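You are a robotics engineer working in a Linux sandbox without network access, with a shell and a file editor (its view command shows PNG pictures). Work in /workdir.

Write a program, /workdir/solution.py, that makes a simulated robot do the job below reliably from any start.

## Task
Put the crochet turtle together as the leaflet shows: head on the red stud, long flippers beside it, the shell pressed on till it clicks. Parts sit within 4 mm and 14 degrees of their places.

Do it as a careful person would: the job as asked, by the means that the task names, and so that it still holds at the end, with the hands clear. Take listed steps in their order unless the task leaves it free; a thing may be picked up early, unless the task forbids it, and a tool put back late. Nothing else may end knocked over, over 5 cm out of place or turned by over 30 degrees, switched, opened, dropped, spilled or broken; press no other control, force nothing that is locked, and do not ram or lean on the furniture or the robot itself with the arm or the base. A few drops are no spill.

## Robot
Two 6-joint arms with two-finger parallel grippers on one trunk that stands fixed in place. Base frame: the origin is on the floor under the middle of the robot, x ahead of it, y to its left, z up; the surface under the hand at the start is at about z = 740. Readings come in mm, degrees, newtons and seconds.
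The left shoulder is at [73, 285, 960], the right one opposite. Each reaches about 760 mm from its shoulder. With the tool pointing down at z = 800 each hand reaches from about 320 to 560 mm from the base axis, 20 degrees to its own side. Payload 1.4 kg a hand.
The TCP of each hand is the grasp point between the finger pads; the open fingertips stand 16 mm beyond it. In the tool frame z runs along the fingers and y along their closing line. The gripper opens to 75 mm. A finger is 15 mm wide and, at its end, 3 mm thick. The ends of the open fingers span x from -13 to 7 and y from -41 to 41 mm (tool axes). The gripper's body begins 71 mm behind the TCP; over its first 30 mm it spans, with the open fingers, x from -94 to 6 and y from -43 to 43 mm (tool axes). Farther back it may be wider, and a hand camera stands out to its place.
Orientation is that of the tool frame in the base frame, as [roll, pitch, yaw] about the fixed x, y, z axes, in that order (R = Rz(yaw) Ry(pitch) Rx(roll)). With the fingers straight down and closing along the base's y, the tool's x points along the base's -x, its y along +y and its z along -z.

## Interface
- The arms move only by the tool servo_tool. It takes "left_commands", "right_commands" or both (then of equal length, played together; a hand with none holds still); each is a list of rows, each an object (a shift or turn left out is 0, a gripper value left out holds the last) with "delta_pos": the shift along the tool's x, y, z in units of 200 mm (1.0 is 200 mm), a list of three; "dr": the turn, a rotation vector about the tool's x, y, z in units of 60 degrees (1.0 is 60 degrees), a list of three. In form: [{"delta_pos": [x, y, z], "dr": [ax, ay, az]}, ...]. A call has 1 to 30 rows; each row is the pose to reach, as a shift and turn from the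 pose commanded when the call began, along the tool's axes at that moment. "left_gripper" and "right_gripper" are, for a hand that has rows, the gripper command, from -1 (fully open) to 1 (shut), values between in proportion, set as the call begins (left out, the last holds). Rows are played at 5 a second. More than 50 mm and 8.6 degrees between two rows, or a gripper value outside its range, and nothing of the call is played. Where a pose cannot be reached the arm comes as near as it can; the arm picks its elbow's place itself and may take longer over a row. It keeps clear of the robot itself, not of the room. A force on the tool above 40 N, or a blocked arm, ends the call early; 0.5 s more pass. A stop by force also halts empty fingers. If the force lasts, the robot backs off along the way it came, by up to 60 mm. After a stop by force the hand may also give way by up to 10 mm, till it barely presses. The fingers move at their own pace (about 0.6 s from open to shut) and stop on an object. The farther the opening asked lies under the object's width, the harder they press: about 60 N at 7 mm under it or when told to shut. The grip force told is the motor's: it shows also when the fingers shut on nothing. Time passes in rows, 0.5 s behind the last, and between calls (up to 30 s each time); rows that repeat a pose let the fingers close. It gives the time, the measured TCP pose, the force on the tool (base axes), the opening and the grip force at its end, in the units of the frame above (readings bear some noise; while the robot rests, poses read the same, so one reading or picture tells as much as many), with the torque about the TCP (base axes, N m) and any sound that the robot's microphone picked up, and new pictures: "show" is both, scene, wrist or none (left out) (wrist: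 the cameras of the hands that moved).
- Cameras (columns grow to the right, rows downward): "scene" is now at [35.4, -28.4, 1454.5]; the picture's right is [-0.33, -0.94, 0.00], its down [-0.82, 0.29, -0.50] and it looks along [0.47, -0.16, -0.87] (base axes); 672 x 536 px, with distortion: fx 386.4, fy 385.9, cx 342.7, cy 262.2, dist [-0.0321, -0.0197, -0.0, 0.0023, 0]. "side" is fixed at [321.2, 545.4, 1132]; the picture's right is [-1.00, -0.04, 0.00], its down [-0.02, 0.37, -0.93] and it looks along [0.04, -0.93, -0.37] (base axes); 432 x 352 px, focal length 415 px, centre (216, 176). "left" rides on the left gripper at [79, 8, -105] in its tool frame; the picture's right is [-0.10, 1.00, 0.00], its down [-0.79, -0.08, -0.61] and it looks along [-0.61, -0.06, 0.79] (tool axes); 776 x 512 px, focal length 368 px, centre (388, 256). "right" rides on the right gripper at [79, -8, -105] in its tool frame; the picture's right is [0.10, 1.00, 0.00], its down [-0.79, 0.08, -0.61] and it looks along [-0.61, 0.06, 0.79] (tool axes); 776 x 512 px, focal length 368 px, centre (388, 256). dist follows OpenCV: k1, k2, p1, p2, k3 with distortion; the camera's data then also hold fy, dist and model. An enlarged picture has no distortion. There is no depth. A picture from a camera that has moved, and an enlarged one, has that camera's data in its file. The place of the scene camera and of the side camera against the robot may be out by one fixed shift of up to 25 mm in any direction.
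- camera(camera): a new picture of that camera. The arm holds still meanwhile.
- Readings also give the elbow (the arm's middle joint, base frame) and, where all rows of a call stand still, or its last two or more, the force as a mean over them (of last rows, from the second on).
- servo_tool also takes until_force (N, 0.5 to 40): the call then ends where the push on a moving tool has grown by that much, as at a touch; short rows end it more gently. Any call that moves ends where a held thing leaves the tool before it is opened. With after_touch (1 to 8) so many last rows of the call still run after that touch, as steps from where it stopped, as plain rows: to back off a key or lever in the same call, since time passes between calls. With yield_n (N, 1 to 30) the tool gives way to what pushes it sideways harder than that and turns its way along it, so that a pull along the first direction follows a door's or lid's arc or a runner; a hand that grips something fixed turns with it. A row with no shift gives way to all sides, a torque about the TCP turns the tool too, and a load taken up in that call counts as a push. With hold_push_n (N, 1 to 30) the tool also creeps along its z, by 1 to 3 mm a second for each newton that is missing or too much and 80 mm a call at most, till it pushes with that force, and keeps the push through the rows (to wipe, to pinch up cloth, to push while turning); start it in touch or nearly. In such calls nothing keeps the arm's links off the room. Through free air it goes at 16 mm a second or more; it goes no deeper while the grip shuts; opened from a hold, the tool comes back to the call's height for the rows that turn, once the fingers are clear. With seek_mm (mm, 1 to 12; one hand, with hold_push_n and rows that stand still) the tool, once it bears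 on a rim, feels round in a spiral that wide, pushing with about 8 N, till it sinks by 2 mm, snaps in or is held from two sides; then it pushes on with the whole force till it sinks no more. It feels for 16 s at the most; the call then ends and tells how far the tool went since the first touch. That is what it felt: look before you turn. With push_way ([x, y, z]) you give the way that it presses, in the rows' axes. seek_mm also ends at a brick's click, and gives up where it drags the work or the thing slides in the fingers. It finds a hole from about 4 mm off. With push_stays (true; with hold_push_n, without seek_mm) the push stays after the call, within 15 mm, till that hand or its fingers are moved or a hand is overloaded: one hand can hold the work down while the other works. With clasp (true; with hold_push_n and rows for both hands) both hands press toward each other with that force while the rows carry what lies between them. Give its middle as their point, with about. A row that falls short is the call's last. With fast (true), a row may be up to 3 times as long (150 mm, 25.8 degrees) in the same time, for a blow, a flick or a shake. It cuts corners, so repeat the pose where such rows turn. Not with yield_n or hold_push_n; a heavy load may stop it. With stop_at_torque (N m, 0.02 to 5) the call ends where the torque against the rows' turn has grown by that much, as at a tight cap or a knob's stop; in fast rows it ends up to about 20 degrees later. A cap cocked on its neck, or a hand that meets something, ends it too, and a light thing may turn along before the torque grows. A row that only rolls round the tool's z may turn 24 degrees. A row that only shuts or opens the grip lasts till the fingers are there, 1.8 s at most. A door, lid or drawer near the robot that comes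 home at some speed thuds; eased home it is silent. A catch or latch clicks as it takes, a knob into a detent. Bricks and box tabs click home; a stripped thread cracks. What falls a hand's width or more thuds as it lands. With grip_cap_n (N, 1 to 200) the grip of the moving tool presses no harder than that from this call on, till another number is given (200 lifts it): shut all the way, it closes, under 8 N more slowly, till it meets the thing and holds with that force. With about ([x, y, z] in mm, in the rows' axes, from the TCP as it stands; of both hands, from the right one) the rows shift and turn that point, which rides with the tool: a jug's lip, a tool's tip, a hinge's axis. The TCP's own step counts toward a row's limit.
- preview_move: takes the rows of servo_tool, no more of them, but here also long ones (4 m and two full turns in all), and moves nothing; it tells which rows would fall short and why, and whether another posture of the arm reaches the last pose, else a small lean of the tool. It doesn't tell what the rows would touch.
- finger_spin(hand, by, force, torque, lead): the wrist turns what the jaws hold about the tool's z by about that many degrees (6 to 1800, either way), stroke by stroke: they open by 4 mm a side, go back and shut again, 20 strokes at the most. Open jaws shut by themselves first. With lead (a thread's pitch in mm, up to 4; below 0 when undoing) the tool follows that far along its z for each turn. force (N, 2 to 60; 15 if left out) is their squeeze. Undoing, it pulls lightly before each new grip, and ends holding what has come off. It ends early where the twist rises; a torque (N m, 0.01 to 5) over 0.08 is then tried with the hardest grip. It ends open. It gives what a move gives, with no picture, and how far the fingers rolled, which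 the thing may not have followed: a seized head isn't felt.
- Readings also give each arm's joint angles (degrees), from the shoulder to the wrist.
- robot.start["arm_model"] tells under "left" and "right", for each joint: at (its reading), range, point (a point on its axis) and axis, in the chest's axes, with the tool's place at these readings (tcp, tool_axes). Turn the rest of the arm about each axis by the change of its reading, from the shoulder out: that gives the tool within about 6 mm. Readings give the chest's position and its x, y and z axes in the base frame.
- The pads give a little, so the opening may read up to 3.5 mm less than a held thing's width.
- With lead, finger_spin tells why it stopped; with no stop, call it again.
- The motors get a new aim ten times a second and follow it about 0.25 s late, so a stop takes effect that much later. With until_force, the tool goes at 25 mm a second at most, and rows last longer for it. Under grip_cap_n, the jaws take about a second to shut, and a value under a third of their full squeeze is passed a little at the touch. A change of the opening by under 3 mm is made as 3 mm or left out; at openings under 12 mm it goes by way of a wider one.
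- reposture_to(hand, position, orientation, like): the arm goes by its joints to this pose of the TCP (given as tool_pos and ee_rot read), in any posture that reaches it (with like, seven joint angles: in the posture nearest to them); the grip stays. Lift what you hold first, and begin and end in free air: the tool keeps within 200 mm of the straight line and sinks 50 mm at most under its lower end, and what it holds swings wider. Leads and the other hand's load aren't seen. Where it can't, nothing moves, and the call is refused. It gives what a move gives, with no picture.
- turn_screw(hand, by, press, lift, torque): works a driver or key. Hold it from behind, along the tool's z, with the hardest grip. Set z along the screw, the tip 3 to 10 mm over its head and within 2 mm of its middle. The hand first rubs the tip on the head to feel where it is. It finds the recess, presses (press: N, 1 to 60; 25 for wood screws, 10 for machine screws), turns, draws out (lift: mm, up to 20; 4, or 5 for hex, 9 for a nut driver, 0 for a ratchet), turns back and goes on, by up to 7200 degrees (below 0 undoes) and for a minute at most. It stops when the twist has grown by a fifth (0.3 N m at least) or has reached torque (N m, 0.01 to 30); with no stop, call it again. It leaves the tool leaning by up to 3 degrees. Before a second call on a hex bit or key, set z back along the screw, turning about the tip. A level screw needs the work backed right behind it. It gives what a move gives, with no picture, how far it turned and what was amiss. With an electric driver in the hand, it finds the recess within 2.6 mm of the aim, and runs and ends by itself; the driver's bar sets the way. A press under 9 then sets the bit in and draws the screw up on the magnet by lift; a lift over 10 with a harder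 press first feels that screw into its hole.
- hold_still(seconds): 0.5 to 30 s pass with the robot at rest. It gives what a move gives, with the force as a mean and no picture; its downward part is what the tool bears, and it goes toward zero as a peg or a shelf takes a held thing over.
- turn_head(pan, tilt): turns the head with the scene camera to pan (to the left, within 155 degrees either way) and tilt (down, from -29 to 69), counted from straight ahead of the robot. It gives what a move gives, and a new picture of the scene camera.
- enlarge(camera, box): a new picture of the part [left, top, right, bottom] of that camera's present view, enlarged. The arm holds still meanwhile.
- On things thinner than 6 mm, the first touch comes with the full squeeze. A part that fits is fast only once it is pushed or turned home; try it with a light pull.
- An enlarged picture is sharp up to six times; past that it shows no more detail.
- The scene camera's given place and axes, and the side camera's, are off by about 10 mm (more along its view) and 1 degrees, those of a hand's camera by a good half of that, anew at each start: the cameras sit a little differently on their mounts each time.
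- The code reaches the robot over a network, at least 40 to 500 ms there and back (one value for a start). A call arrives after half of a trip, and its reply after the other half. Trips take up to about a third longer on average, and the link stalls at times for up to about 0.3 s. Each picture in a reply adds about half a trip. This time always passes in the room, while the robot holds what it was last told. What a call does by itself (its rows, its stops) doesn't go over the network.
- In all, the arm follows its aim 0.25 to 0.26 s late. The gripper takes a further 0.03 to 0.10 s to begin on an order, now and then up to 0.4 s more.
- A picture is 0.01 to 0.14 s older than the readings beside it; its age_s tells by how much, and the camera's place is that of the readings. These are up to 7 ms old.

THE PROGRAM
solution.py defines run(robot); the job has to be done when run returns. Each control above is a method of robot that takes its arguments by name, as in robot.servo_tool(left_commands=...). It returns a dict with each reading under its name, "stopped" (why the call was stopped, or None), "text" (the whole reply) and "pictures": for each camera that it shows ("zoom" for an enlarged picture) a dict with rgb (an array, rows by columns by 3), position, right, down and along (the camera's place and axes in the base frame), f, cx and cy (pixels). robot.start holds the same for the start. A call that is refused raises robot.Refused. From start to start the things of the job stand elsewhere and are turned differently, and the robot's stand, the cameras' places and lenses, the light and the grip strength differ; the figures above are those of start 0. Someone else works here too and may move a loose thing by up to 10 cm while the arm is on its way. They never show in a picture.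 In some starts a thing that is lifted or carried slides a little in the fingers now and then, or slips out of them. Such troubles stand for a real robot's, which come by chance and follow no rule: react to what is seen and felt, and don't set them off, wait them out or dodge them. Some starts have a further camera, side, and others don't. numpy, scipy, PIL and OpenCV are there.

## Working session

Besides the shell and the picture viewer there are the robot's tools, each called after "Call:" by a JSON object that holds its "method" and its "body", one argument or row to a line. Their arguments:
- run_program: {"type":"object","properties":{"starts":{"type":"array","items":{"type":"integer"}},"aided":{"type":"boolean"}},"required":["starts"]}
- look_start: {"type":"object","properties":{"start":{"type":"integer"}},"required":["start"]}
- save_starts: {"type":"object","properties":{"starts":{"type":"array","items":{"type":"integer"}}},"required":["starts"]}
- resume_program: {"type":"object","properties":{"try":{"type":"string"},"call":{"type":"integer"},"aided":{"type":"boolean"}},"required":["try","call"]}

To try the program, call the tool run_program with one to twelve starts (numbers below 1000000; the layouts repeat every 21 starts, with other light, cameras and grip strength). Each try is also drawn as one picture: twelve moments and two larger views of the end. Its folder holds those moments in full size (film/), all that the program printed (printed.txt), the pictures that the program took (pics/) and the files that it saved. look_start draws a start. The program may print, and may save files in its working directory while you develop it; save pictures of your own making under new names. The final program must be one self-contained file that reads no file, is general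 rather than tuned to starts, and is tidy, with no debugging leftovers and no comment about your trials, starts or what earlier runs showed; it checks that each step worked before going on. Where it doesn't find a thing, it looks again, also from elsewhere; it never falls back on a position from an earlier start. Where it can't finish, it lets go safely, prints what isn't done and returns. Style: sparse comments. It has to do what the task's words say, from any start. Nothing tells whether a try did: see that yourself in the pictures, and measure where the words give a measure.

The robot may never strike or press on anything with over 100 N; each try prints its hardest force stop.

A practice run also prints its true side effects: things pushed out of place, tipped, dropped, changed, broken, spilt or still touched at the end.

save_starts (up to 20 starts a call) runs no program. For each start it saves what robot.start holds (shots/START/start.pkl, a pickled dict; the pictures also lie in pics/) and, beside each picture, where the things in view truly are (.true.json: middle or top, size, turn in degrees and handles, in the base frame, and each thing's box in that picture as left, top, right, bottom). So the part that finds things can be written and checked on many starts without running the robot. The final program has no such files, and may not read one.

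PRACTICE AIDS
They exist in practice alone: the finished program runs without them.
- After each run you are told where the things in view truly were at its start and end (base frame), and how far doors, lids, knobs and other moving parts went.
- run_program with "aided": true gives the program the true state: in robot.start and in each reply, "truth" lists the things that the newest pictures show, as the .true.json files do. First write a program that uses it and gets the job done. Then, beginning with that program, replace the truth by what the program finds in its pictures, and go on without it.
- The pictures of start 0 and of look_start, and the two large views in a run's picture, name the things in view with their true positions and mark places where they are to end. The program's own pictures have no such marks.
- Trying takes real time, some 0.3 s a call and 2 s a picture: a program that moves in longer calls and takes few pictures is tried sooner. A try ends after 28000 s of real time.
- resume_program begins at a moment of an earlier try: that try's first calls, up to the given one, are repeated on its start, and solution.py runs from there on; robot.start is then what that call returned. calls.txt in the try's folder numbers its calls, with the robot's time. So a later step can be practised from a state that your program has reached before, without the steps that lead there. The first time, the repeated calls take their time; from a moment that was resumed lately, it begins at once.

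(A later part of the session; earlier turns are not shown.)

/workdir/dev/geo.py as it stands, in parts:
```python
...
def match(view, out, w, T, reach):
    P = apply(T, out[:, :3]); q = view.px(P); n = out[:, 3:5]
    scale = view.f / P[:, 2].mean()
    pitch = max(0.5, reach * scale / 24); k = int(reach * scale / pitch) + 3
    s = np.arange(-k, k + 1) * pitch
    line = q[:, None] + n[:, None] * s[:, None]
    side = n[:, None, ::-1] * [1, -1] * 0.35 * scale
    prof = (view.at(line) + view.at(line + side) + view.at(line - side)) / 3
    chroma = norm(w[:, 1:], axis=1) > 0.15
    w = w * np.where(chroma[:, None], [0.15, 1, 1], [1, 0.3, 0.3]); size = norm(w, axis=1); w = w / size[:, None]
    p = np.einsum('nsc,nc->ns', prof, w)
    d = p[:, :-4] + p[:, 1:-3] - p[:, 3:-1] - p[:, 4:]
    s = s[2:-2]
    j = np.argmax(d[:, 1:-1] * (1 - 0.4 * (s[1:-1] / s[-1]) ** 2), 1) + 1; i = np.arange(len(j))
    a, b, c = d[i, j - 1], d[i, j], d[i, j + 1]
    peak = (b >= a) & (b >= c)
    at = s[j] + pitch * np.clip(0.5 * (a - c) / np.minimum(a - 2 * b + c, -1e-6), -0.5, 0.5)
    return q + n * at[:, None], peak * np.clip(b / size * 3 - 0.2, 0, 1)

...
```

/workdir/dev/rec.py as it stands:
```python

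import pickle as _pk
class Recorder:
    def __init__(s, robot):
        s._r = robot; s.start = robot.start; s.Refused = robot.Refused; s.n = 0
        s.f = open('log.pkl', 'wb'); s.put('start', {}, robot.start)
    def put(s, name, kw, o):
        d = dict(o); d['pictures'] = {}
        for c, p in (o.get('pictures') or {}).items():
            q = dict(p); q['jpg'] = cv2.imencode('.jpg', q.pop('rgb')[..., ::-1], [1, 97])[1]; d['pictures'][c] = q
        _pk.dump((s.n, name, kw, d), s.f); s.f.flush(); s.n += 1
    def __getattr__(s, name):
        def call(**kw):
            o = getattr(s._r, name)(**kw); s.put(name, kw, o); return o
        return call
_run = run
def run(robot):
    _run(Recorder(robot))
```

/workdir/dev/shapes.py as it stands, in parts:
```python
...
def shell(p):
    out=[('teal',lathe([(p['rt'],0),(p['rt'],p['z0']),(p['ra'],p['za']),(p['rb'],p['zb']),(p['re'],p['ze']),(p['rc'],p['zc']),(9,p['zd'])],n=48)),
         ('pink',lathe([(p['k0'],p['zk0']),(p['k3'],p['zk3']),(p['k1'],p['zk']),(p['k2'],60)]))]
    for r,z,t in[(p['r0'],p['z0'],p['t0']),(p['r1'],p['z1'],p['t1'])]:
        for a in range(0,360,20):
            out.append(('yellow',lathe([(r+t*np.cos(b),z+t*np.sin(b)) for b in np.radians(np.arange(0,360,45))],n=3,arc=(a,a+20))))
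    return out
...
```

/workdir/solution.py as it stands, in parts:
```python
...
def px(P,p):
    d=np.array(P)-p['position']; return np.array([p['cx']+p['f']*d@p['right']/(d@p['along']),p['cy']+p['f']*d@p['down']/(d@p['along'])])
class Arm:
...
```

View /workdir/v/a.jpg

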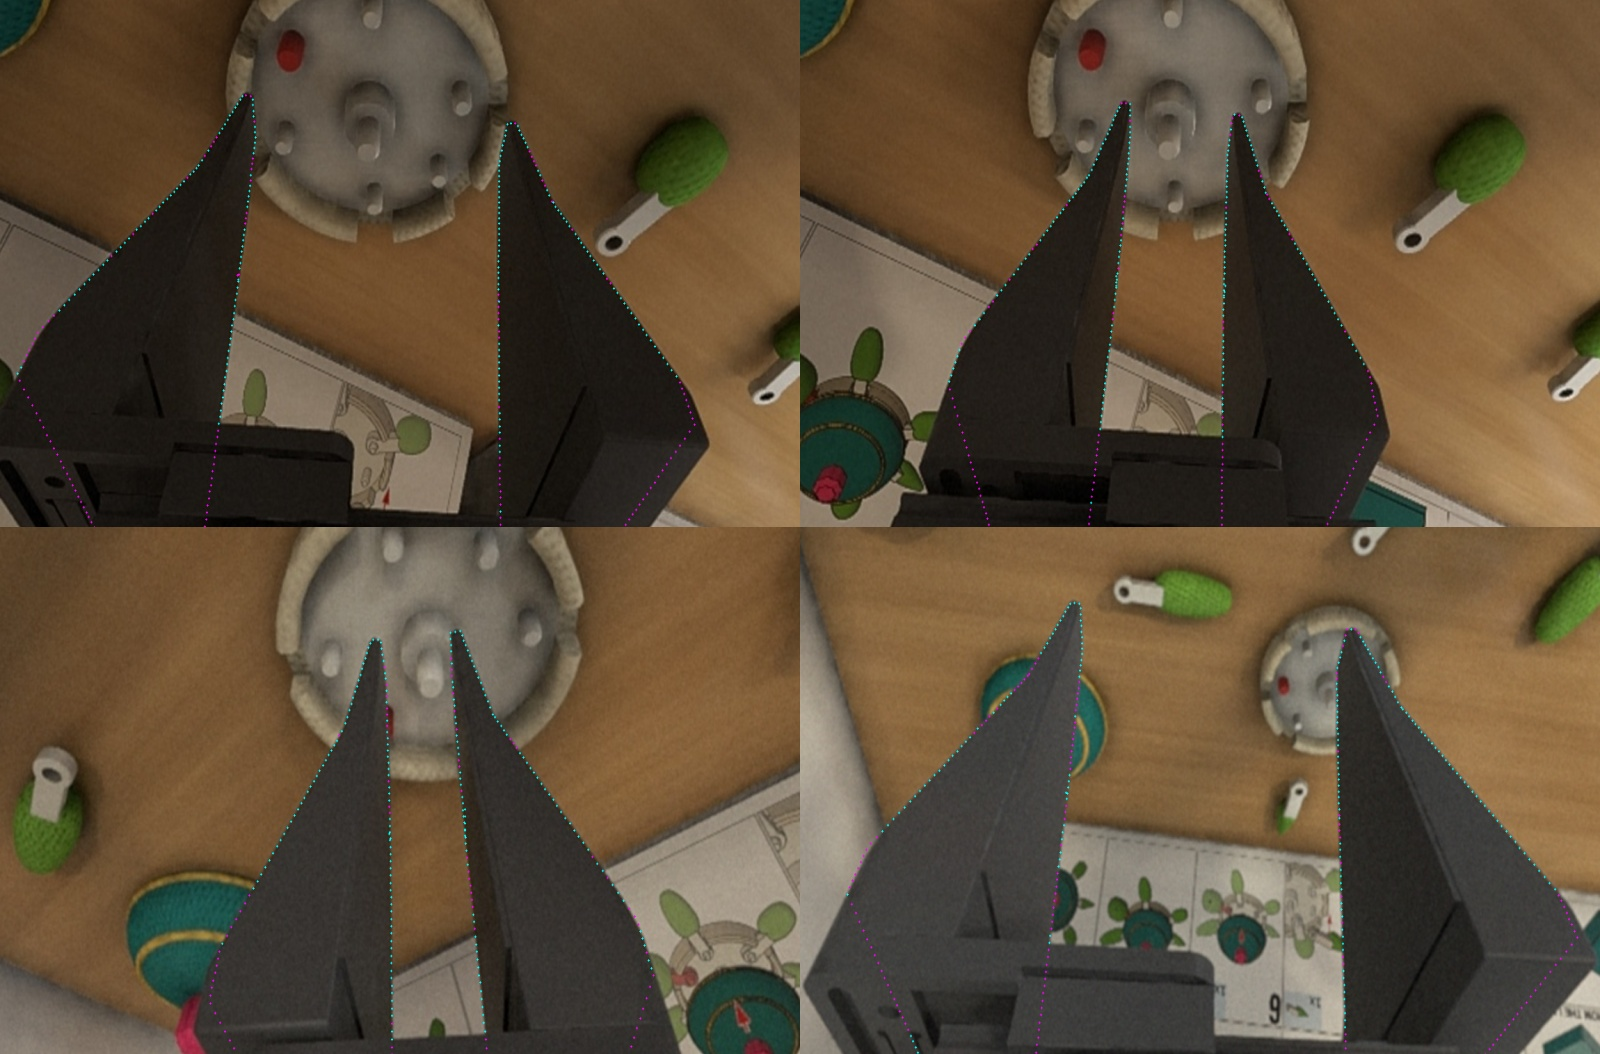

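```bash
mkdir -p /workdir/src && cd /workdir && cat > src/a_shapes.py <<'E'
"""Assembles the crochet turtle: head, long flippers, short flippers, tail, shell.

The head camera surveys the table. Every grasp and every fit is steered by a hand
camera, in whose pictures the outlines of small 3D models are matched.
Lengths are in mm, angles in degrees, poses are 4 x 4 matrices.
"""
import cv2
import numpy as np
from numpy.linalg import inv, norm
from scipy.spatial import ConvexHull
from scipy.spatial.transform import Rotation

TABLE = 740.0
FLOOR, STUD_TOP, STUD_RING, RIM_TOP = 10.2, 21.1, 40.0, 22.1
SEATS = [("head", 0), ("long", 54), ("long", -54), ("short", 130), ("short", -130), ("tail", 180)]


class Trouble(Exception):
    pass


# Geometry

def frame(R=None, p=(0, 0, 0)):
    T = np.eye(4)
    T[:3, :3] = np.eye(3) if R is None else R
    T[:3, 3] = p
    return T


def rot(v):
    return cv2.Rodrigues(np.radians(np.asarray(v, float)))[0]


def rotvec(T):
    return Rotation.from_matrix(T[:3, :3]).as_rotvec(degrees=True)


def shift(x=0, y=0, z=0):
    return frame(None, (x, y, z))


def turn(x=0, y=0, z=0):
    return frame(rot([x, y, z]))


def flat(x, y, yaw, z=TABLE):
    return frame(rot([0, 0, yaw]), (x, y, z))


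def apply(T, points):
    return np.asarray(points) @ T[:3, :3].T + T[:3, 3]


def yaw_of(T):
    return np.degrees(np.arctan2(T[1, 0], T[0, 0]))


def tilt_of(T):
    return np.degrees(np.arccos(np.clip(T[2, 2], -1, 1)))


def wrap(angle):
    return (angle + 180) % 360 - 180


def level(T):
    return flat(T[0, 3], T[1, 3], yaw_of(T))


# Models: sets of convex pieces. A tint is log brightness, log green/red, log blue/green.

TINTS = dict(wood=(-0.5, -0.42, -0.62), green=(-0.8, 0.35, -1.3), red=(-0.8, -1.7, 0.0),
             grey=(0.0, -0.1, -0.15), white=(0.05, -0.1, -0.15), top=(0.3, -0.1, -0.15),
             hole=(-0.5, -0.15, -0.2), cream=(0.0, -0.17, -0.38), red_hole=(-1.1, -1.5, -0.1),
             teal=(-1.1, 1.0, -0.15), yellow=(-0.4, -0.4, -1.4), pink=(-0.6, -1.7, 0.7),
             dark=(-3.5, -0.1, -0.1))
TINT_NAMES, TINT_TABLE = list(TINTS), np.array(list(TINTS.values()))


class Model:
    def __init__(self, pieces):
        self.tints = [TINT_NAMES.index(tint) for tint, _ in pieces]
        self.corners = [points for _, points in pieces]
        self.planes = [np.unique(ConvexHull(v).equations.round(6), axis=0) for v in self.corners]


def lathe(profile, x=0, y=0, n=20, arc=None):
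    a = np.radians(np.linspace(*arc, n) if arc else np.arange(n) * 360 / n)
    return np.concatenate([np.c_[x + r * np.cos(a), y + r * np.sin(a), np.full(n, z)] for r, z in profile])


def disc(r, z, x=0, y=0, n=20):
    return lathe([(r, z - 0.3), (r, z + 0.03)], x, y, n)


def bar(x0, x1, half, z0, z1):
    return np.array([(x, y, z) for x in (x0, x1) for y in (-half, half) for z in (z0, z1)], float)


def seat_pose(angle):
    return turn(z=angle) @ shift(x=STUD_RING)


def belly_model():
    pieces = [("cream", lathe([(55.7, 0), (60, 2.8), (60, FLOOR - 0.05)], n=48)), ("grey", disc(52, FLOOR, n=48)),
              ("white", lathe([(10.5, FLOOR), (10.5, 23)])), ("white", lathe([(5.2, 23), (5.2, 33), (3.8, 35)])),
              ("top", disc(3.8, 35))]
    rim = [(51.9, FLOOR), (51.9, 20.1), (54.3, RIM_TOP), (58.1, RIM_TOP), (60, 20.1), (60, FLOOR - 0.1)]
    angles = sorted(angle % 360 for _, angle in SEATS)
    for angle, following in zip(angles, angles[1:] + [360]):
        x, y = seat_pose(angle)[:2, 3]
        r = 4.0 if angle else 4.8
        pieces.append(("white" if angle else "red", lathe([(r, FLOOR), (r, 18.5), (r - 1.2, STUD_TOP)], x, y)))
        if angle:
            pieces.append(("top", disc(r - 1.15, STUD_TOP, x, y)))
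        ends = np.linspace(angle + 9.35, following - 9.35, 5)
        pieces += [("cream", lathe(rim, n=3, arc=arc)) for arc in zip(ends, ends[1:])]
    return Model(pieces)


def limb_model(end, half, high, middle, power, blunt, taper, red=False):
    """The origin lies on the table under the eyelet, with x towards the crocheted body."""
    u = -np.cos(np.linspace(0.06, np.pi - 0.06, 21))[:, None]
    a = np.radians(np.arange(0, 360, 18))
    girth = (1 - abs(u) ** power) ** (1 / blunt) * (1 + taper * u - 0.03 * u * u)
    x = 23.2 + (u + 1) / 2 * (end - 23.2) + 0 * a
    body = np.stack([x, half * girth * np.cos(a), np.maximum(middle + high * girth * np.sin(a), 0)], -1)
    outer, inner, top, tint = (9.5, 5.45, 16.7, "red") if red else (8.6, 4.38, 17.1, "white")
    pieces = [("green", body.reshape(-1, 3)), (tint, lathe([(outer, 10.9), (outer, top)], n=28)),
              (tint, bar(inner + 1, 31.8, 6.2 if red else 6.5, 10.9, top)),
              ("red_hole" if red else "hole", disc(inner, top + 0.05))]
    if not red:
        pieces += [("top", disc(outer + 0.01, top, n=28)), ("top", bar(inner + 1, 31.81, 6.51, top - 0.3, top + 0.03))]
    return Model(pieces)


def shell_model():
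    dome = [(60.3, 0), (60.3, 3.8), (58.7, 11), (52.9, 21.2), (43.7, 26.9), (30.4, 33.5), (9, 39.4)]
    pieces = [("teal", lathe(dome, n=48)), ("pink", lathe([(11.4, 38.5), (13.9, 43.8), (14.3, 54.8), (9, 60.6)]))]
    for r, z in (60.1, 3.8), (45.9, 25.6):
        cord = [(r + 2.4 * np.cos(b), z + 2.4 * np.sin(b)) for b in np.radians(np.arange(0, 360, 45))]
        pieces += [("yellow", lathe(cord, n=3, arc=(a, a + 20))) for a in range(0, 360, 20)]
    return Model(pieces)


def finger_sections(opening):
    sections = [(-6.2, 6.0, 0.1, 2.7, 12.5), (-28, 5.8, 0.8, 7.5, -13.5), (-51.5, 6.3, 2.4, 23.9, -53.6)]
    one = np.array([[(back, inner, z), (front, inner, z), (front, outer, z), (back + 5, outer, z)]
                    for back, front, inner, outer, z in sections]) + [0, opening / 2, 0]
    return one, one * [1, -1, 1]


def finger_model(opening):
    return Model([("dark", f[i:i + 2].reshape(-1, 3)) for f in finger_sections(opening) for i in (0, 1)])


MODELS = dict(belly=belly_model(), shell=shell_model(),
              head=limb_model(72.6, 21.1, 22.9, 14.8, 1.89, 3.26, 0, red=True),
              long=limb_model(88.7, 15.75, 11.5, 7.9, 2.23, 3.25, -0.15),
              short=limb_model(62.8, 15.25, 12.2, 8.2, 2.07, 2.99, 0),
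              tail=limb_model(65.0, 9.1, 7.95, 8.0, 2.13, 3.22, -0.53))
E
cat > src/b_vision.py <<'E'


# Matching models to pictures

class View:
    def __init__(self, picture, pose):
        self.pose, self.back = pose, inv(pose)
        self.f, self.centre = picture["f"], np.array([picture["cx"], picture["cy"]]) - 0.5
        self.size = np.array(picture["rgb"].shape[1::-1])
        rgb = cv2.GaussianBlur(picture["rgb"].astype(np.float32), (0, 0), 1.0) + 4
        self.tint = np.log(np.dstack([rgb.mean(2), rgb[..., 1] / rgb[..., 0], rgb[..., 2] / rgb[..., 1]]))

    def project(self, T, points):
        P = apply(self.back @ T, points)
        return P[..., :2] / np.maximum(P[..., 2:], 1) * self.f + self.centre, P[..., 2]

    def inside(self, pixels):
        return ((pixels > 4) & (pixels < self.size - 5)).all(-1)

    def sample(self, pixels):
        pixels = pixels.astype(np.float32)
        return cv2.remap(self.tint, pixels[..., 0], pixels[..., 1], cv2.INTER_LINEAR, borderMode=cv2.BORDER_REPLICATE)

    def cast(self, things, pixels):
        """Depth and tint of the nearest piece at each pixel."""
        depth, seen = np.full(len(pixels), 1e9), np.zeros(len(pixels), int)
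        rays = np.c_[(pixels - self.centre) / self.f, np.ones(len(pixels))]
        for model, T in things:
            eye = inv(T) @ self.pose
            for corners, planes, tint in zip(model.corners, model.planes, model.tints):
                q = self.project(T, corners)[0]
                i = np.flatnonzero(((pixels >= q.min(0)) & (pixels <= q.max(0))).all(1))
                if len(i):
                    slope = rays[i] @ eye[:3, :3].T @ planes[:, :3].T
                    t = -(planes @ eye[:, 3]) / (slope + 1e-12)
                    near, far = np.where(slope < 0, t, 0).max(1), np.where(slope >= 0, t, 1e9).min(1)
                    hit = (near < far) & (near < depth[i])
                    depth[i[hit]], seen[i[hit]] = near[hit], tint
        return depth, seen

    def outline(self, model, T, others):
        """Visible edge points of a model, their normals in the picture and the change of tint across them."""
        found = []
        for corners, tint in zip(model.corners, model.tints):
            q, depth = self.project(T, corners)
            a = cv2.convexHull(q.astype(np.float32), returnPoints=False)[:, 0]
            b = np.roll(a, -1)
            side = q[b] - q[a]
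            length = norm(side, axis=1) + 1e-9
            run = np.r_[0, np.cumsum(length)]
            count = int(np.clip(run[-1] * depth.mean() / self.f / 1.2, 0, 400)) + 4
            s = (np.arange(count) + 0.5) / count * run[-1]
            i = np.searchsorted(run, s) - 1
            t = ((s - run[i]) / length[i])[:, None]
            found.append(np.c_[corners[a[i]] * (1 - t) + corners[b[i]] * t,
                               side[i, ::-1] * [1, -1] / length[i, None], np.full(count, tint)])
        found = np.concatenate(found)
        found = found[self.inside(self.project(T, found[:, :3])[0])]
        points, normals, own = found[:, :3], found[:, 3:5], found[:, 5]
        q, depth = self.project(T, points)
        nudge = normals * 0.45 * self.f / depth[:, None]
        behind, seen = self.cast([(model, T), *others], np.r_[q - nudge, q + nudge])
        inner, outer = seen.reshape(2, -1)
        change = TINT_TABLE[inner] - TINT_TABLE[outer]
        keep = (inner == own) & (norm(change, axis=1) > 0.1) & (behind[len(q):] > depth - 1)
        keep &= outer != TINT_NAMES.index("dark")
        return points[keep], normals[keep], change[keep]

    def edges(self, T, points, normals, change, reach):
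        """The best matching edge within reach of each point, and how clear it is."""
        q, depth = self.project(T, points)
        scale = self.f / depth.mean()
        pitch = max(0.5, reach * scale / 24)
        k = int(reach * scale / pitch) + 4
        s = np.arange(-k, k + 1) * pitch
        line = q[:, None] + normals[:, None] * s[:, None]
        aside = normals[:, None, ::-1] * [1, -1] * 0.35 * scale
        profile = (self.sample(line) + self.sample(line + aside) + self.sample(line - aside)) / 3
        coloured = norm(change[:, 1:], axis=1) > 0.15
        change = change * np.where(coloured[:, None], [0.15, 1, 1], [1, 0.3, 0.3])
        p = np.einsum("nsc,nc->ns", profile, change / (change ** 2).sum(1)[:, None])
        d, s = p[:, :-4] + p[:, 1:-3] - p[:, 3:-1] - p[:, 4:], s[2:-2]
        i, j = np.arange(len(d)), np.argmax(d[:, 1:-1] * (1 - 0.4 * (s[1:-1] / s[-1]) ** 2), 1) + 1
        a, b, c = d[i, j - 1], d[i, j], d[i, j + 1]
        at = s[j] + pitch * np.clip(0.5 * (a - c) / np.minimum(a - 2 * b + c, -1e-6), -0.5, 0.5)
        return q + normals * at[:, None], (b >= np.maximum(a, c)) * np.clip(3 * b - 0.2, 0, 1)

    def fit(self, model, T, reaches=(3, 2, 1.2, 0.8), slack=(20, 20, 20, 5, 5, 20), others=()):
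        """Refines a pose; the score is the share of the outline that lies on edges."""
        first, prior = T, 1 / np.array(slack, float) ** 2
        for reach in reaches:
            points, normals, change = self.outline(model, T, others)
            if len(points) < 40:
                return first, 0.0
            goal, clear = self.edges(T, points, normals, change, reach)
            for step in range(6):
                q, depth = self.project(T, points)
                mm = depth.mean() / self.f
                miss = ((goal - q) * normals).sum(1) * mm
                pull = np.c_[normals * self.f, -(normals * (q - self.centre)).sum(1)] / depth[:, None]
                pull = pull @ (self.back @ T)[:3, :3] * mm
                J = np.c_[pull, np.radians(np.cross(points, pull))]
                spread = reach * max(0.15, 0.6 ** (step + 1))
                weight = clear / (1 + (miss / spread) ** 2) ** 2 / spread ** 2 / 6
                home = inv(T) @ first
                x = np.linalg.solve(J.T @ (J * weight[:, None]) + np.diag(prior),
                                    J.T @ (weight * miss) + prior * np.r_[home[:3, 3], rotvec(home)])
                T = T @ frame(rot(x[3:]), x[:3])
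        return T, float(np.mean(clear * (abs(miss) < max(0.4, 0.8 * mm))))

    def search(self, model, T, good, others=(), hop=10, slack=(40, 40, 6, 1, 1, 8)):
        """As fit, for a guess that may be well off."""
        best = T, 0.0
        for x, y in (0, 0), (hop, 0), (-hop, 0), (0, hop), (0, -hop):
            rough, _ = self.fit(model, shift(x, y) @ T, (12, 8, 5), slack, others)
            best = max(best, self.fit(model, rough, (4, 2.5, 1.5, 0.9), (20, 20, 20, 2, 2, 20), others),
                       key=lambda found: found[1])
            if best[1] > good:
                break
        return best


def told_pose(picture):
    axes = np.c_[picture["right"], picture["down"], picture["along"]]
    return frame(Rotation.from_matrix(axes).as_matrix(), picture["position"])


def zoom(robot, camera, whole, points):
    """An enlarged picture that takes in the given points (camera axes) as far as the view allows."""
    size = np.array(whole["rgb"].shape[1::-1])
    q = points[:, :2] / np.maximum(points[:, 2:], 20) * whole["f"] + [whole["cx"], whole["cy"]]
    q = np.clip(q, 0, size)
    half = size / 2 * np.clip((np.ptp(q, axis=0) / size).max(), 0.17, 1)
    middle = np.clip((q.min(0) + q.max(0)) / 2, half, size - half)
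    box = [int(round(v)) for v in np.r_[middle - half, middle + half]]
    return robot.enlarge(camera=camera, box=box)["pictures"]["zoom"]


class Calibration:
    """A Kalman filter for the joint offsets of both arms and the head camera's mounting.

    Things lie level on the table and stay put, so each sighting tells something about the observer.
    """
    OBSERVERS = dict(left=slice(0, 6), right=slice(6, 12), scene=slice(12, 18))

    def __init__(self):
        self.x = np.zeros(18)
        self.cov = np.diag(np.array([0.7, 1, 1, 1.8, 1.8, 3] * 2 + [18, 18, 18, 1, 1, 1]) ** 2)
        self.marks = {}

    def offsets(self, observer):
        return self.x[self.OBSERVERS[observer]]

    def forget(self, name):
        self.marks.pop(name, None)

    def mark(self, name, T):
        self.marks[name] = np.arange(3) + len(self.x)
        self.x = np.r_[self.x, T[:2, 3], yaw_of(T)]
        self.cov = np.pad(self.cov, (0, 3))
        self.cov[-3:, -3:] = np.eye(3) * 1e4

    def update(self, observer, name, T, J, noise):
        """J tells how the observer's offsets shift and turn the sighted pose T."""
        for _ in range(2):
            if name not in self.marks:
                self.mark(name, T)
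            x, y, yaw = self.x[self.marks[name]]
            miss = np.r_[x - T[0, 3], y - T[1, 3], TABLE - T[2, 3], np.degrees([T[1, 2], -T[0, 2]]),
                         wrap(yaw - yaw_of(T))]
            H = np.zeros((6, len(self.x)))
            H[:, self.OBSERVERS[observer]] = J
            H[[0, 1, 5], self.marks[name]] = -1
            S = H @ self.cov @ H.T + np.diag(np.square(noise))
            if miss @ np.linalg.solve(S, miss) < 25:
                gain = self.cov @ H.T @ inv(S)
                self.x, self.cov = self.x + gain @ miss, self.cov - gain @ S @ gain.T
                return
            self.forget(name)
E
cat > src/c_hand.py <<'E'


# The arms

class Hand:
    """One arm. Its poses are true ones: readings corrected by the calibration."""

    def __init__(self, robot, name, calibration):
        self.robot, self.name, self.calibration = robot, name, calibration
        arm = robot.start["arm_model"][name]
        joints = [i for i, (low, high) in enumerate(arm["range"]) if high > low]
        point, tool = np.array(arm["point"])[joints], np.array(arm["tool_axes"])
        wrist = point[5] + tool[2] * ((point[4] - point[5]) @ tool[2])
        self.base = np.r_[point[0, :2], point[1, 2]] + robot.start["chest position"]
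        self.reach_out = norm((point[1] - point[0])[:2])
        self.links = norm(point[2] - point[1]), norm(point[3] - point[2]), norm(wrist - point[3])
        self.tip = tool @ (arm["tcp"] - wrist) * [1, 0, 1]
        self.note(robot.start)
        self.aim = self.read
        # Limits in the geometric angles of joints(); the elbow keeps off its stretched pose.
        spare = np.array(arm["range"])[joints] - np.array(arm["at"])[joints, None]
        self.limits = self.joints(self.read)[:, None] + spare
        self.limits[0], self.limits[4], self.limits[5] = (-110, 110), (-85, 85), arm["range"][joints[5]]
        self.limits[2, 0] = 10
        self.whole = robot.start["pictures"][name]
        self.mount = inv(self.read) @ told_pose(self.whole)
        self.calibrated = False

    def note(self, reply):
        R = Rotation.from_euler("xyz", reply[self.name + "_ee_rot"], degrees=True).as_matrix()
        self.read = frame(R, reply[self.name + "_tool_pos"])
        self.opening = reply[self.name + "_opening"]

    def wrist(self, T):
        return T[..., :3, 3] - T[..., :3, :3] @ self.tip - self.base

    def joints(self, T):
        """Inverse kinematics for a pose or a stack of poses."""
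        w, x, z = self.wrist(T), T[..., :3, 0], T[..., :3, 2]
        swing = np.arctan2(w[..., 1], w[..., 0])
        c, s = np.cos(swing), np.sin(swing)
        pitch = np.arctan2(z[..., 0] * c + z[..., 1] * s, z[..., 2]) % (2 * np.pi)
        side = np.arcsin(z[..., 0] * s - z[..., 1] * c)
        hinge = np.stack([np.cos(pitch) * c, np.cos(pitch) * s, -np.sin(pitch)], -1)
        roll = np.arctan2((np.cross(hinge, x) * z).sum(-1), (hinge * x).sum(-1))
        upper, fore, last = self.links
        r = np.hypot(w[..., 0], w[..., 1]) - self.reach_out - last * np.sin(pitch)
        h = w[..., 2] - last * np.cos(pitch)
        elbow = np.arccos(np.clip((r * r + h * h - upper ** 2 - fore ** 2) / (2 * upper * fore), -1, 1))
        shoulder = np.arctan2(r, h) - np.arctan2(fore * np.sin(elbow), upper + fore * np.cos(elbow))
        return np.degrees(np.stack([swing, shoulder, elbow, pitch - shoulder - elbow, side, roll], -1))

    def chain(self, q):
        """The tool's pose, and a point and the direction of each joint's axis."""
        steps = [self.base, (self.reach_out, 0, 0), *[(0, 0, link) for link in self.links], (0, 0, 0)]
        T, points, axes = np.eye(4), [], []
        for step, axis, angle in zip(steps, (2, 1, 1, 1, 0, 2), q):
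            T = T @ frame(rot(np.eye(3)[axis] * angle), step)
            points.append(T[:3, 3])
            axes.append(T[:3, axis])
        return T @ shift(*self.tip), np.array(points), np.array(axes)

    def corrected(self, T, sign=1):
        q = self.joints(T)
        return self.chain(q + sign * self.calibration.offsets(self.name))[0] @ inv(self.chain(q)[0]) @ T

    @property
    def pose(self):
        return self.corrected(self.read)

    def spare(self, T):
        """Degrees left to the nearest joint limit."""
        q = self.joints(T)
        read = q - self.calibration.offsets(self.name)
        left = np.minimum(read - self.limits[:, 0], self.limits[:, 1] - read)
        left[..., 2] = np.minimum(left[..., 2], q[..., 2] - self.limits[2, 0]) / 2
        return left.min(-1)

    def play(self, poses, opening=None, **options):
        """Plays poses, given as the robot reads them."""
        if opening is not None:
            options[self.name + "_gripper"] = float(np.clip(1 - opening / 37.5, -1, 1))
        steps = [inv(self.aim) @ T for T in poses]
        rows = [dict(delta_pos=(T[:3, 3] / 200).tolist(), dr=(rotvec(T) / 60).tolist()) for T in steps]
        reply = self.robot.servo_tool(**{self.name + "_commands": rows}, **options)
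        self.note(reply)
        self.aim = self.read if reply["stopped"] else poses[-1]
        return reply

    def between(self, a, b, pace):
        """Rows from a to b, with the wrist on an arc round the shoulder."""
        qa, qb, wa, wb = self.joints(a), self.joints(b), self.wrist(a), self.wrist(b)
        angle = max(abs(qb - qa)[[0, 5]].sum(), norm(rotvec(inv(a) @ b)))
        count = int(max((norm(wb - wa) + 1.5 * angle) / pace, angle / 7.5)) + 1
        rows = []
        for t in np.arange(1, count) / count:
            q = qa + t * (qb - qa)
            R = self.chain(q)[0][:3, :3]
            r = (1 - t) * norm(wa[:2]) + t * norm(wb[:2])
            w = np.array([r * np.cos(np.radians(q[0])), r * np.sin(np.radians(q[0])), wa[2] + t * (wb[2] - wa[2])])
            rows.append(frame(R, self.base + w + R @ self.tip))
        return rows + [b]

    def go(self, *targets, pace=30, opening=None):
        rows = [self.aim]
        for T in targets:
            rows += self.between(rows[-1], self.corrected(T, -1), pace)
        rows = rows[1:] + rows[-1:]
        for i in range(0, len(rows), 22):
            reply = self.play(rows[i:i + 22], opening)
            if reply["stopped"]:
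                raise Trouble(f"the {self.name} arm was stopped: {reply['stopped']}")

    def nudge(self, T, point, gain=1.0, pace=4, **options):
        """Moves the aim by what a point of the tool lacks to its place in T."""
        want = self.corrected(T, -1)
        twist = rotvec(want @ inv(self.read))
        here = apply(self.read, point)
        R = rot(twist * (norm(twist) > 0.8))
        goal = frame(R, here - R @ here + gain * (apply(want, point) - here)) @ self.aim
        return self.play(self.between(self.aim, goal, pace) + [goal], **options)

    def settle(self, T, point=(0, 0, 0), within=(1, 1), tries=6):
        """Works against the joints' friction till a point of the tool is in place, across and in height."""
        for attempt in range(tries + 1):
            miss = apply(T, point) - apply(self.pose, point)
            if norm(miss[:2]) < within[0] and abs(miss[2]) < within[1] and norm(rotvec(inv(T) @ self.pose)) < 1.2:
                return True
            if norm(miss) > 25:
                break
            if attempt < tries:
                self.nudge(T, point, 0.8)
        return False

    def grip(self, opening, rows=3, **options):
        return self.play([self.aim] * rows, opening, **options)

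    def look(self, points):
        camera = self.pose @ self.mount
        return View(zoom(self.robot, self.name, self.whole, apply(inv(camera), points)), camera)

    def fingers(self):
        return finger_model(self.opening), self.pose

    def calibrate(self):
        """Finds where the camera sits from the outline of the open fingers."""
        view = self.look(apply(self.pose, bar(-40, 15, 70, -30, 25)))
        T, score = view.search(*self.fingers(), 0.6, hop=7, slack=(7, 7, 7, 0.4, 0.4, 0.4), final=(7, 7, 7, 0.4, 0.4, 0.4))
        if score > 0.5:
            self.mount, self.calibrated = inv(T) @ view.pose, True
        return score

    def learn(self, name, T, noise):
        """Feeds a sighting to the calibration and returns it as it reads afterwards."""
        relative = inv(self.pose) @ T
        _, points, axes = self.chain(self.joints(self.pose))
        J = np.c_[np.radians(np.cross(axes, T[:3, 3] - points)), axes].T
        self.calibration.update(self.name, name, T, J, noise)
        return self.pose @ relative
E
sed -i 's/hop=10, slack=(40, 40, 6, 1, 1, 8)):/hop=10, slack=(40, 40, 6, 1, 1, 8), final=(20, 20, 20, 2, 2, 20)):/; s/(4, 2.5, 1.5, 0.9), (20, 20, 20, 2, 2, 20), others)/(4, 2.5, 1.5, 0.9), final, others)/' src/b_vision.py
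cat > dev/e3.py <<'E'

np.set_printoptions(suppress=True,linewidth=170,precision=1)
DOWN=turn(y=180)
GR=dict(head=(47,42,9),long=(47,31,3),short=(43,30,3),tail=(35,20,2.5),belly=(0,21,13),shell=(0,28,42))
def grasp(kind,pitch=0):
    x,w,z=GR[kind]; return shift(x,0,z)@turn(y=pitch)@DOWN@shift(z=-12.5)
def six(T): return np.r_[T[:3,3],rotvec(T)]
def tpose(t):
    k={'turtle belly':'belly','turtle head':'head','turtle tail':'tail','long flipper':'long','short flipper':'short','turtle shell':'shell'}.get(t['name'])
    if not k: return None
    d=dict(head=31.7,long=40.3,short=27.3,tail=28.4).get(k,0)
    return k,flat(*t['centre'][:2],t['yaw'])@shift(-d)
def region(k,T,m=12): return apply(T,bar(-60-m,60+m,60+m,0,30) if k in('belly','shell') else bar(-10-m,dict(head=73,long=89).get(k,65)+m,18+m,0,25))
def sight(h,k,T,name,rough=True,others=()):
    v=h.look(region(k,T,25 if rough else 8)); o=[h.fingers(),*others]
    W,sc=v.search(MODELS[k],T,.55,o) if rough else v.fit(MODELS[k],T,slack=(20,20,20,2,2,20),others=o)
    d=six(inv(T)@W); W=h.learn(name,W,(1,1,1,.4,.4,.5) if k=='belly' else (1,1,1,1.5,1.5,1 if k!='shell' else 500))
    print('sight',k,round(sc,2),d,'->',W[:3,3],'offs',h.calibration.offsets(h.name)); return W
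def high(T,z=860): return shift(z=z-T[2,3])@T
def pick(h,k,T,name,yaw=0,cap=200):
    G=turn(z=yaw)@grasp(k); w=GR[k][1]
    h.go(high(h.pose),high(T@G),shift(z=60)@T@G,opening=75)
    T0=T; T=sight(h,k,T,name)
    if k=='shell': T=flat(*T[:2,3],yaw_of(T0),T[2,3])
    h.go(shift(z=25)@T@G,opening=w+16); T=sight(h,k,T,name,False)
    h.go(shift(z=3)@T@G,pace=8); print(h.settle(T@G,within=(1.2,.8)),six(inv(T@G)@h.pose))
    o=h.grip(0,6,grip_cap_n=cap); print('grip',h.opening,o[h.name+'_finger_force'],six(inv(T@G)@h.pose))
    held=inv(h.pose)@T
    h.go(shift(z=30)@h.pose,pace=8)
    v=h.look(region(k,h.pose@held)); W,sc=v.fit(MODELS[k],h.pose@held,(5,3,2,1.2,.8),slack=(20,20,20,8,8,20),others=[h.fingers()])
    print('in hand',round(sc,2),six(inv(h.pose@held)@W),h.opening); return inv(h.pose)@W
def insert(h,k,held,B,ang,seated):
    S=seat_pose(ang)
    def see(B,held,rough=False):
        v=h.look(np.r_[apply(B@S,bar(-55,25,62,5,20)),region(k,h.pose@held,4)])
        o=[h.fingers()]+[(MODELS[a],B@seat_pose(b)) for a,b in seated]
        B,sb=v.fit(MODELS['belly'],B,(8,5,3,2,1.2,.8) if rough else (2.5,1.5,.8),others=o+[(MODELS[k],h.pose@held)])
        W,sc=v.fit(MODELS[k],h.pose@held,(2.5,1.5,.8),(3,3,3,3,3,3),others=o+[(MODELS['belly'],B)])
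        print('  see %.2f %.2f'%(sb,sc),'rel',six(inv(B@S@shift(z=14))@W@shift(z=14)),'slid',six(inv(h.pose@held)@W)); return B,inv(h.pose)@W
    tgt=lambda z:B@S@shift(z=z)@inv(held)
    h.go(high(h.pose),high(tgt(0)),tgt(35)); B,held=see(B,held,True); B=h.learn('belly',B,(1,1,1,.4,.4,.5))
    h.go(tgt(16),pace=8)
    for i in range(3):
        eye=apply(held,[0,0,14]); t=h.robot.n
        ok=h.settle(tgt(14),eye,(.5,1.5),8); print('  settle',ok,h.robot.n-t); B,held=see(B,held)
        if norm((inv(B@S)@h.pose@held@shift(z=14))[:2,3])<.7: break
    h.nudge(tgt(5),eye,pace=2); B,held=see(B,held)
    h.nudge(tgt(0),eye,pace=2); B,held=see(B,held)
    h.settle(tgt(0),eye,(1,1),2)
    h.grip(GR[k][1]+12,3); B,held=see(B,held); W=h.pose@held
    h.go(shift(z=45)@h.pose,pace=10); B,_=see(B,inv(h.pose)@W)
    return B
def run(robot):
    C=Calibration(); L,R=Hand(robot,'left',C),Hand(robot,'right',C)
    print(R.limits,R.links,R.tip,R.base, six(inv(R.chain(R.joints(R.read))[0])@R.read))
    print(L.calibrate(),R.calibrate(),R.mount[:3,3])
    TH=[x for x in map(tpose,robot.start['truth']) if x]; P=lambda k,i=0:[t for n,t in TH if n==k][i]
    L.go(shift(330,300,1130)@turn(y=-50)@DOWN)
    B=P('belly'); 
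    R.go(high(flat(420,-60,30)@DOWN)); B=sight(R,'belly',B,'belly')
    held=pick(R,'belly',B,'belly',yaw=60-yaw_of(B))
    B=flat(420,-80,-40); C.forget('belly')
    R.go(shift(z=30)@B@inv(held)); R.go(B@inv(held),pace=6); R.settle(B@inv(held)); R.grip(40); R.go(shift(z=60)@R.pose,pace=10); B=sight(R,'belly',B,'belly',False)
    held=pick(R,'head',P('head'),'head'); B=insert(R,'head',held,B,0,[])
    held=pick(R,'long',P('long',1),'long',cap=25); B=insert(R,'long',held,B,54,[('head',0)])
    print([ (t['name'],t['centre'],t['yaw'],t['tilt']) for t in robot.camera(camera='scene')['truth'] if tpose(t)])
    R.go(high(R.pose),high(flat(330,-100,0)@DOWN),opening=0); R.go(flat(310,-90,0,775)@DOWN); B=sight(R,'belly',B,'belly',False)
    o=R.play(R.between(R.aim,shift(z=-35)@R.aim,3),until_force=8); print('touch',o['stopped'],R.pose[:3,3],o['right_ft_force'])
    B=sight(R,'belly',B,'belly',False); print('tcp over table',(inv(B)@R.pose)[2,3])
    R.go(high(R.pose),opening=75)
    for z in (760,800,860,950):
        print(z,robot.preview_move(right_commands=[dict(delta_pos=((inv(R.aim)@flat(x,-100,0,z)@DOWN)[:3,3]/200).tolist(),dr=(rotvec(inv(R.aim)@DOWN)/60).tolist()) for x in range(290,170,-10)])['text'][:500])
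E
cat src/a_shapes.py src/b_vision.py src/c_hand.py dev/e3.py dev/rec.py > solution.py
```

```text
(no output)
```

Call:
{"method": "run_program", "body": {
  "starts": [12],
  "aided": true
}}

```text
start 12: the program crashed; ended at 93 s after 81 calls; force stops 1, the hardest at 40 N; side effects: tt long1 is still touched; picture: runs/005_start12/film.png
truly, at the start (base frame, mm): turtle belly middle [412.0, -49.0, 757.0], turned -71.0 degrees; turtle head middle [249.0, -235.0, 758.0], turned 37.0 degrees; turtle tail middle [463.0, 189.0, 748.0], turned -8.0 degrees; long flipper middle [379.0, 231.0, 749.0], turned -83.0 degrees; short flipper middle [492.0, 95.0, 750.0], turned 142.0 degrees; long flipper middle [351.0, -262.0, 749.0], turned -73.0 degrees; short flipper middle [275.0, 66.0, 750.0], turned 172.0 degrees; turtle shell middle [481.0, -290.0, 770.0], turned 106.0 degrees; leaflet middle [689.0, -80.0, 873.0], turned -90.0 degrees
truly, at the end (base frame, mm): turtle belly middle [426.0, -84.0, 757.0], turned -40.0 degrees; turtle head middle [483.0, -130.0, 764.0], turned -40.0 degrees; turtle tail middle [463.0, 189.0, 748.0], turned -8.0 degrees; long flipper middle [379.0, 231.0, 749.0], turned -83.0 degrees; short flipper middle [492.0, 95.0, 750.0], turned 142.0 degrees; long flipper middle [493.0, -93.0, 831.0], turned 6.0 degrees; short flipper middle [275.0, 66.0, 750.0], turned 172.0 degrees; turtle shell middle [481.0, -290.0, 770.0], turned 106.0 degrees; leaflet middle [689.0, -80.0, 873.0], turned -90.0 degrees
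]
  see 0.81 0.50 rel [ 1.2  1.7 12.9 -0.3 -0.4 -0.3] slid [ 0.1  0.1 -0.2  0.1 -0.1 -0. ]
  see 0.77 0.50 rel [ 1.2  1.5 12.9  0.7  0.8 -0.4] slid [-0.2 -0.   0.7  0.1  0.7  0. ]
  see 0.71 0.09 rel [ 0.1  0.6 -8.7 -0.2 -0.6  0.3] slid [ 0.3  0.2  0.4  0.1 -0.2 -0.1]
  see 0.70 0.04 rel [-1.7  0.7 -9.1 -0.3 -0.5  0.3] slid [-0.2  0.  -0.1  0.   0.  -0. ]
sight long 0.87 [-6.9 -7.8  0.2  0.3  0.9  0.4] -> [ 329.5 -219.2  740.2] offs [-0.  -0.3  1.7 -0.4 -1.7  0.5]
sight long 0.88 [-1.9 -0.8 -0.  -0.   0.   0.3] -> [ 328.3 -217.6  740.2] offs [-0.  -0.3  1.7 -0.4 -1.7  0.5]
True [-0.1  0.1 -0.4 -0.2 -0.6  0.1]
grip 31.0 20.6 [ 0.8 -0.7  0.7 -0.  -0.3 -0.1]
in hand 0.8 [ 0.1 -0.7  0.3 -0.1 -0.1 -0.2] 31.0
  see 0.17 0.73 rel [-19.  -18.  108.1   1.3  -3.  -10.8] slid [-0.1 -0.2  0.2 -0.7  0.2  0.2]
  settle False 0
  see 0.64 0.73 rel [-19.8 -20.7  81.1  -0.1  -2.   -8. ] slid [ 0.1  0.2 -0.1  0.6 -0.1 -0.1]
  settle False 0
  see 0.68 0.79 rel [-17.3 -20.2  80.9  -0.8  -0.6  -7.4] slid [-0.1 -0.1  0.1 -0.5  0.1 -0. ]
  settle False 0
  see 0.72 0.76 rel [-17.3 -20.1  80.9  -1.   -0.6  -7.3] slid [ 0.  -0.1 -0.  -0.2 -0.   0.1]
Traceback (most recent call last):
  File "solution.py", line 590, in run
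    _run(Recorder(robot))
    ~~~~^^^^^^^^^^^^^^^^^
  File "solution.py", line 565, in run
    held=pick(R,'long',P('long',1),'long',cap=25); B=insert(R,'long',held,B,54,[('head',0)])
                                                     ~~~~~~^^^^^^^^^^^^^^^^^^^^^^^^^^^^^^^^^
  File "solution.py", line 547, in insert
    h.nudge(tgt(5),eye,pace=2); B,held=see(B,held)
    ~~~~~~~^^^^^^^^^^^^^^^^^^^
  File "solution.py", line 462, in nudge
    return self.play(self.between(self.aim, goal, pace) + [goal], **options)
           ~~~~~~~~~^^^^^^^^^^^^^^^^^^^^^^^^^^^^^^^^^^^^^^^^^^^^^^^^^^^^^^^^
  File "solution.py", line 426, in play
    reply = self.robot.servo_tool(**{self.name + "_commands": rows}, **options)
  File "solution.py", line 586, in call
    o = getattr(s._r, name)(**kw); s.put(name, kw, o); return o
Refused: the rows must be a list of 1 to 30 entries
```

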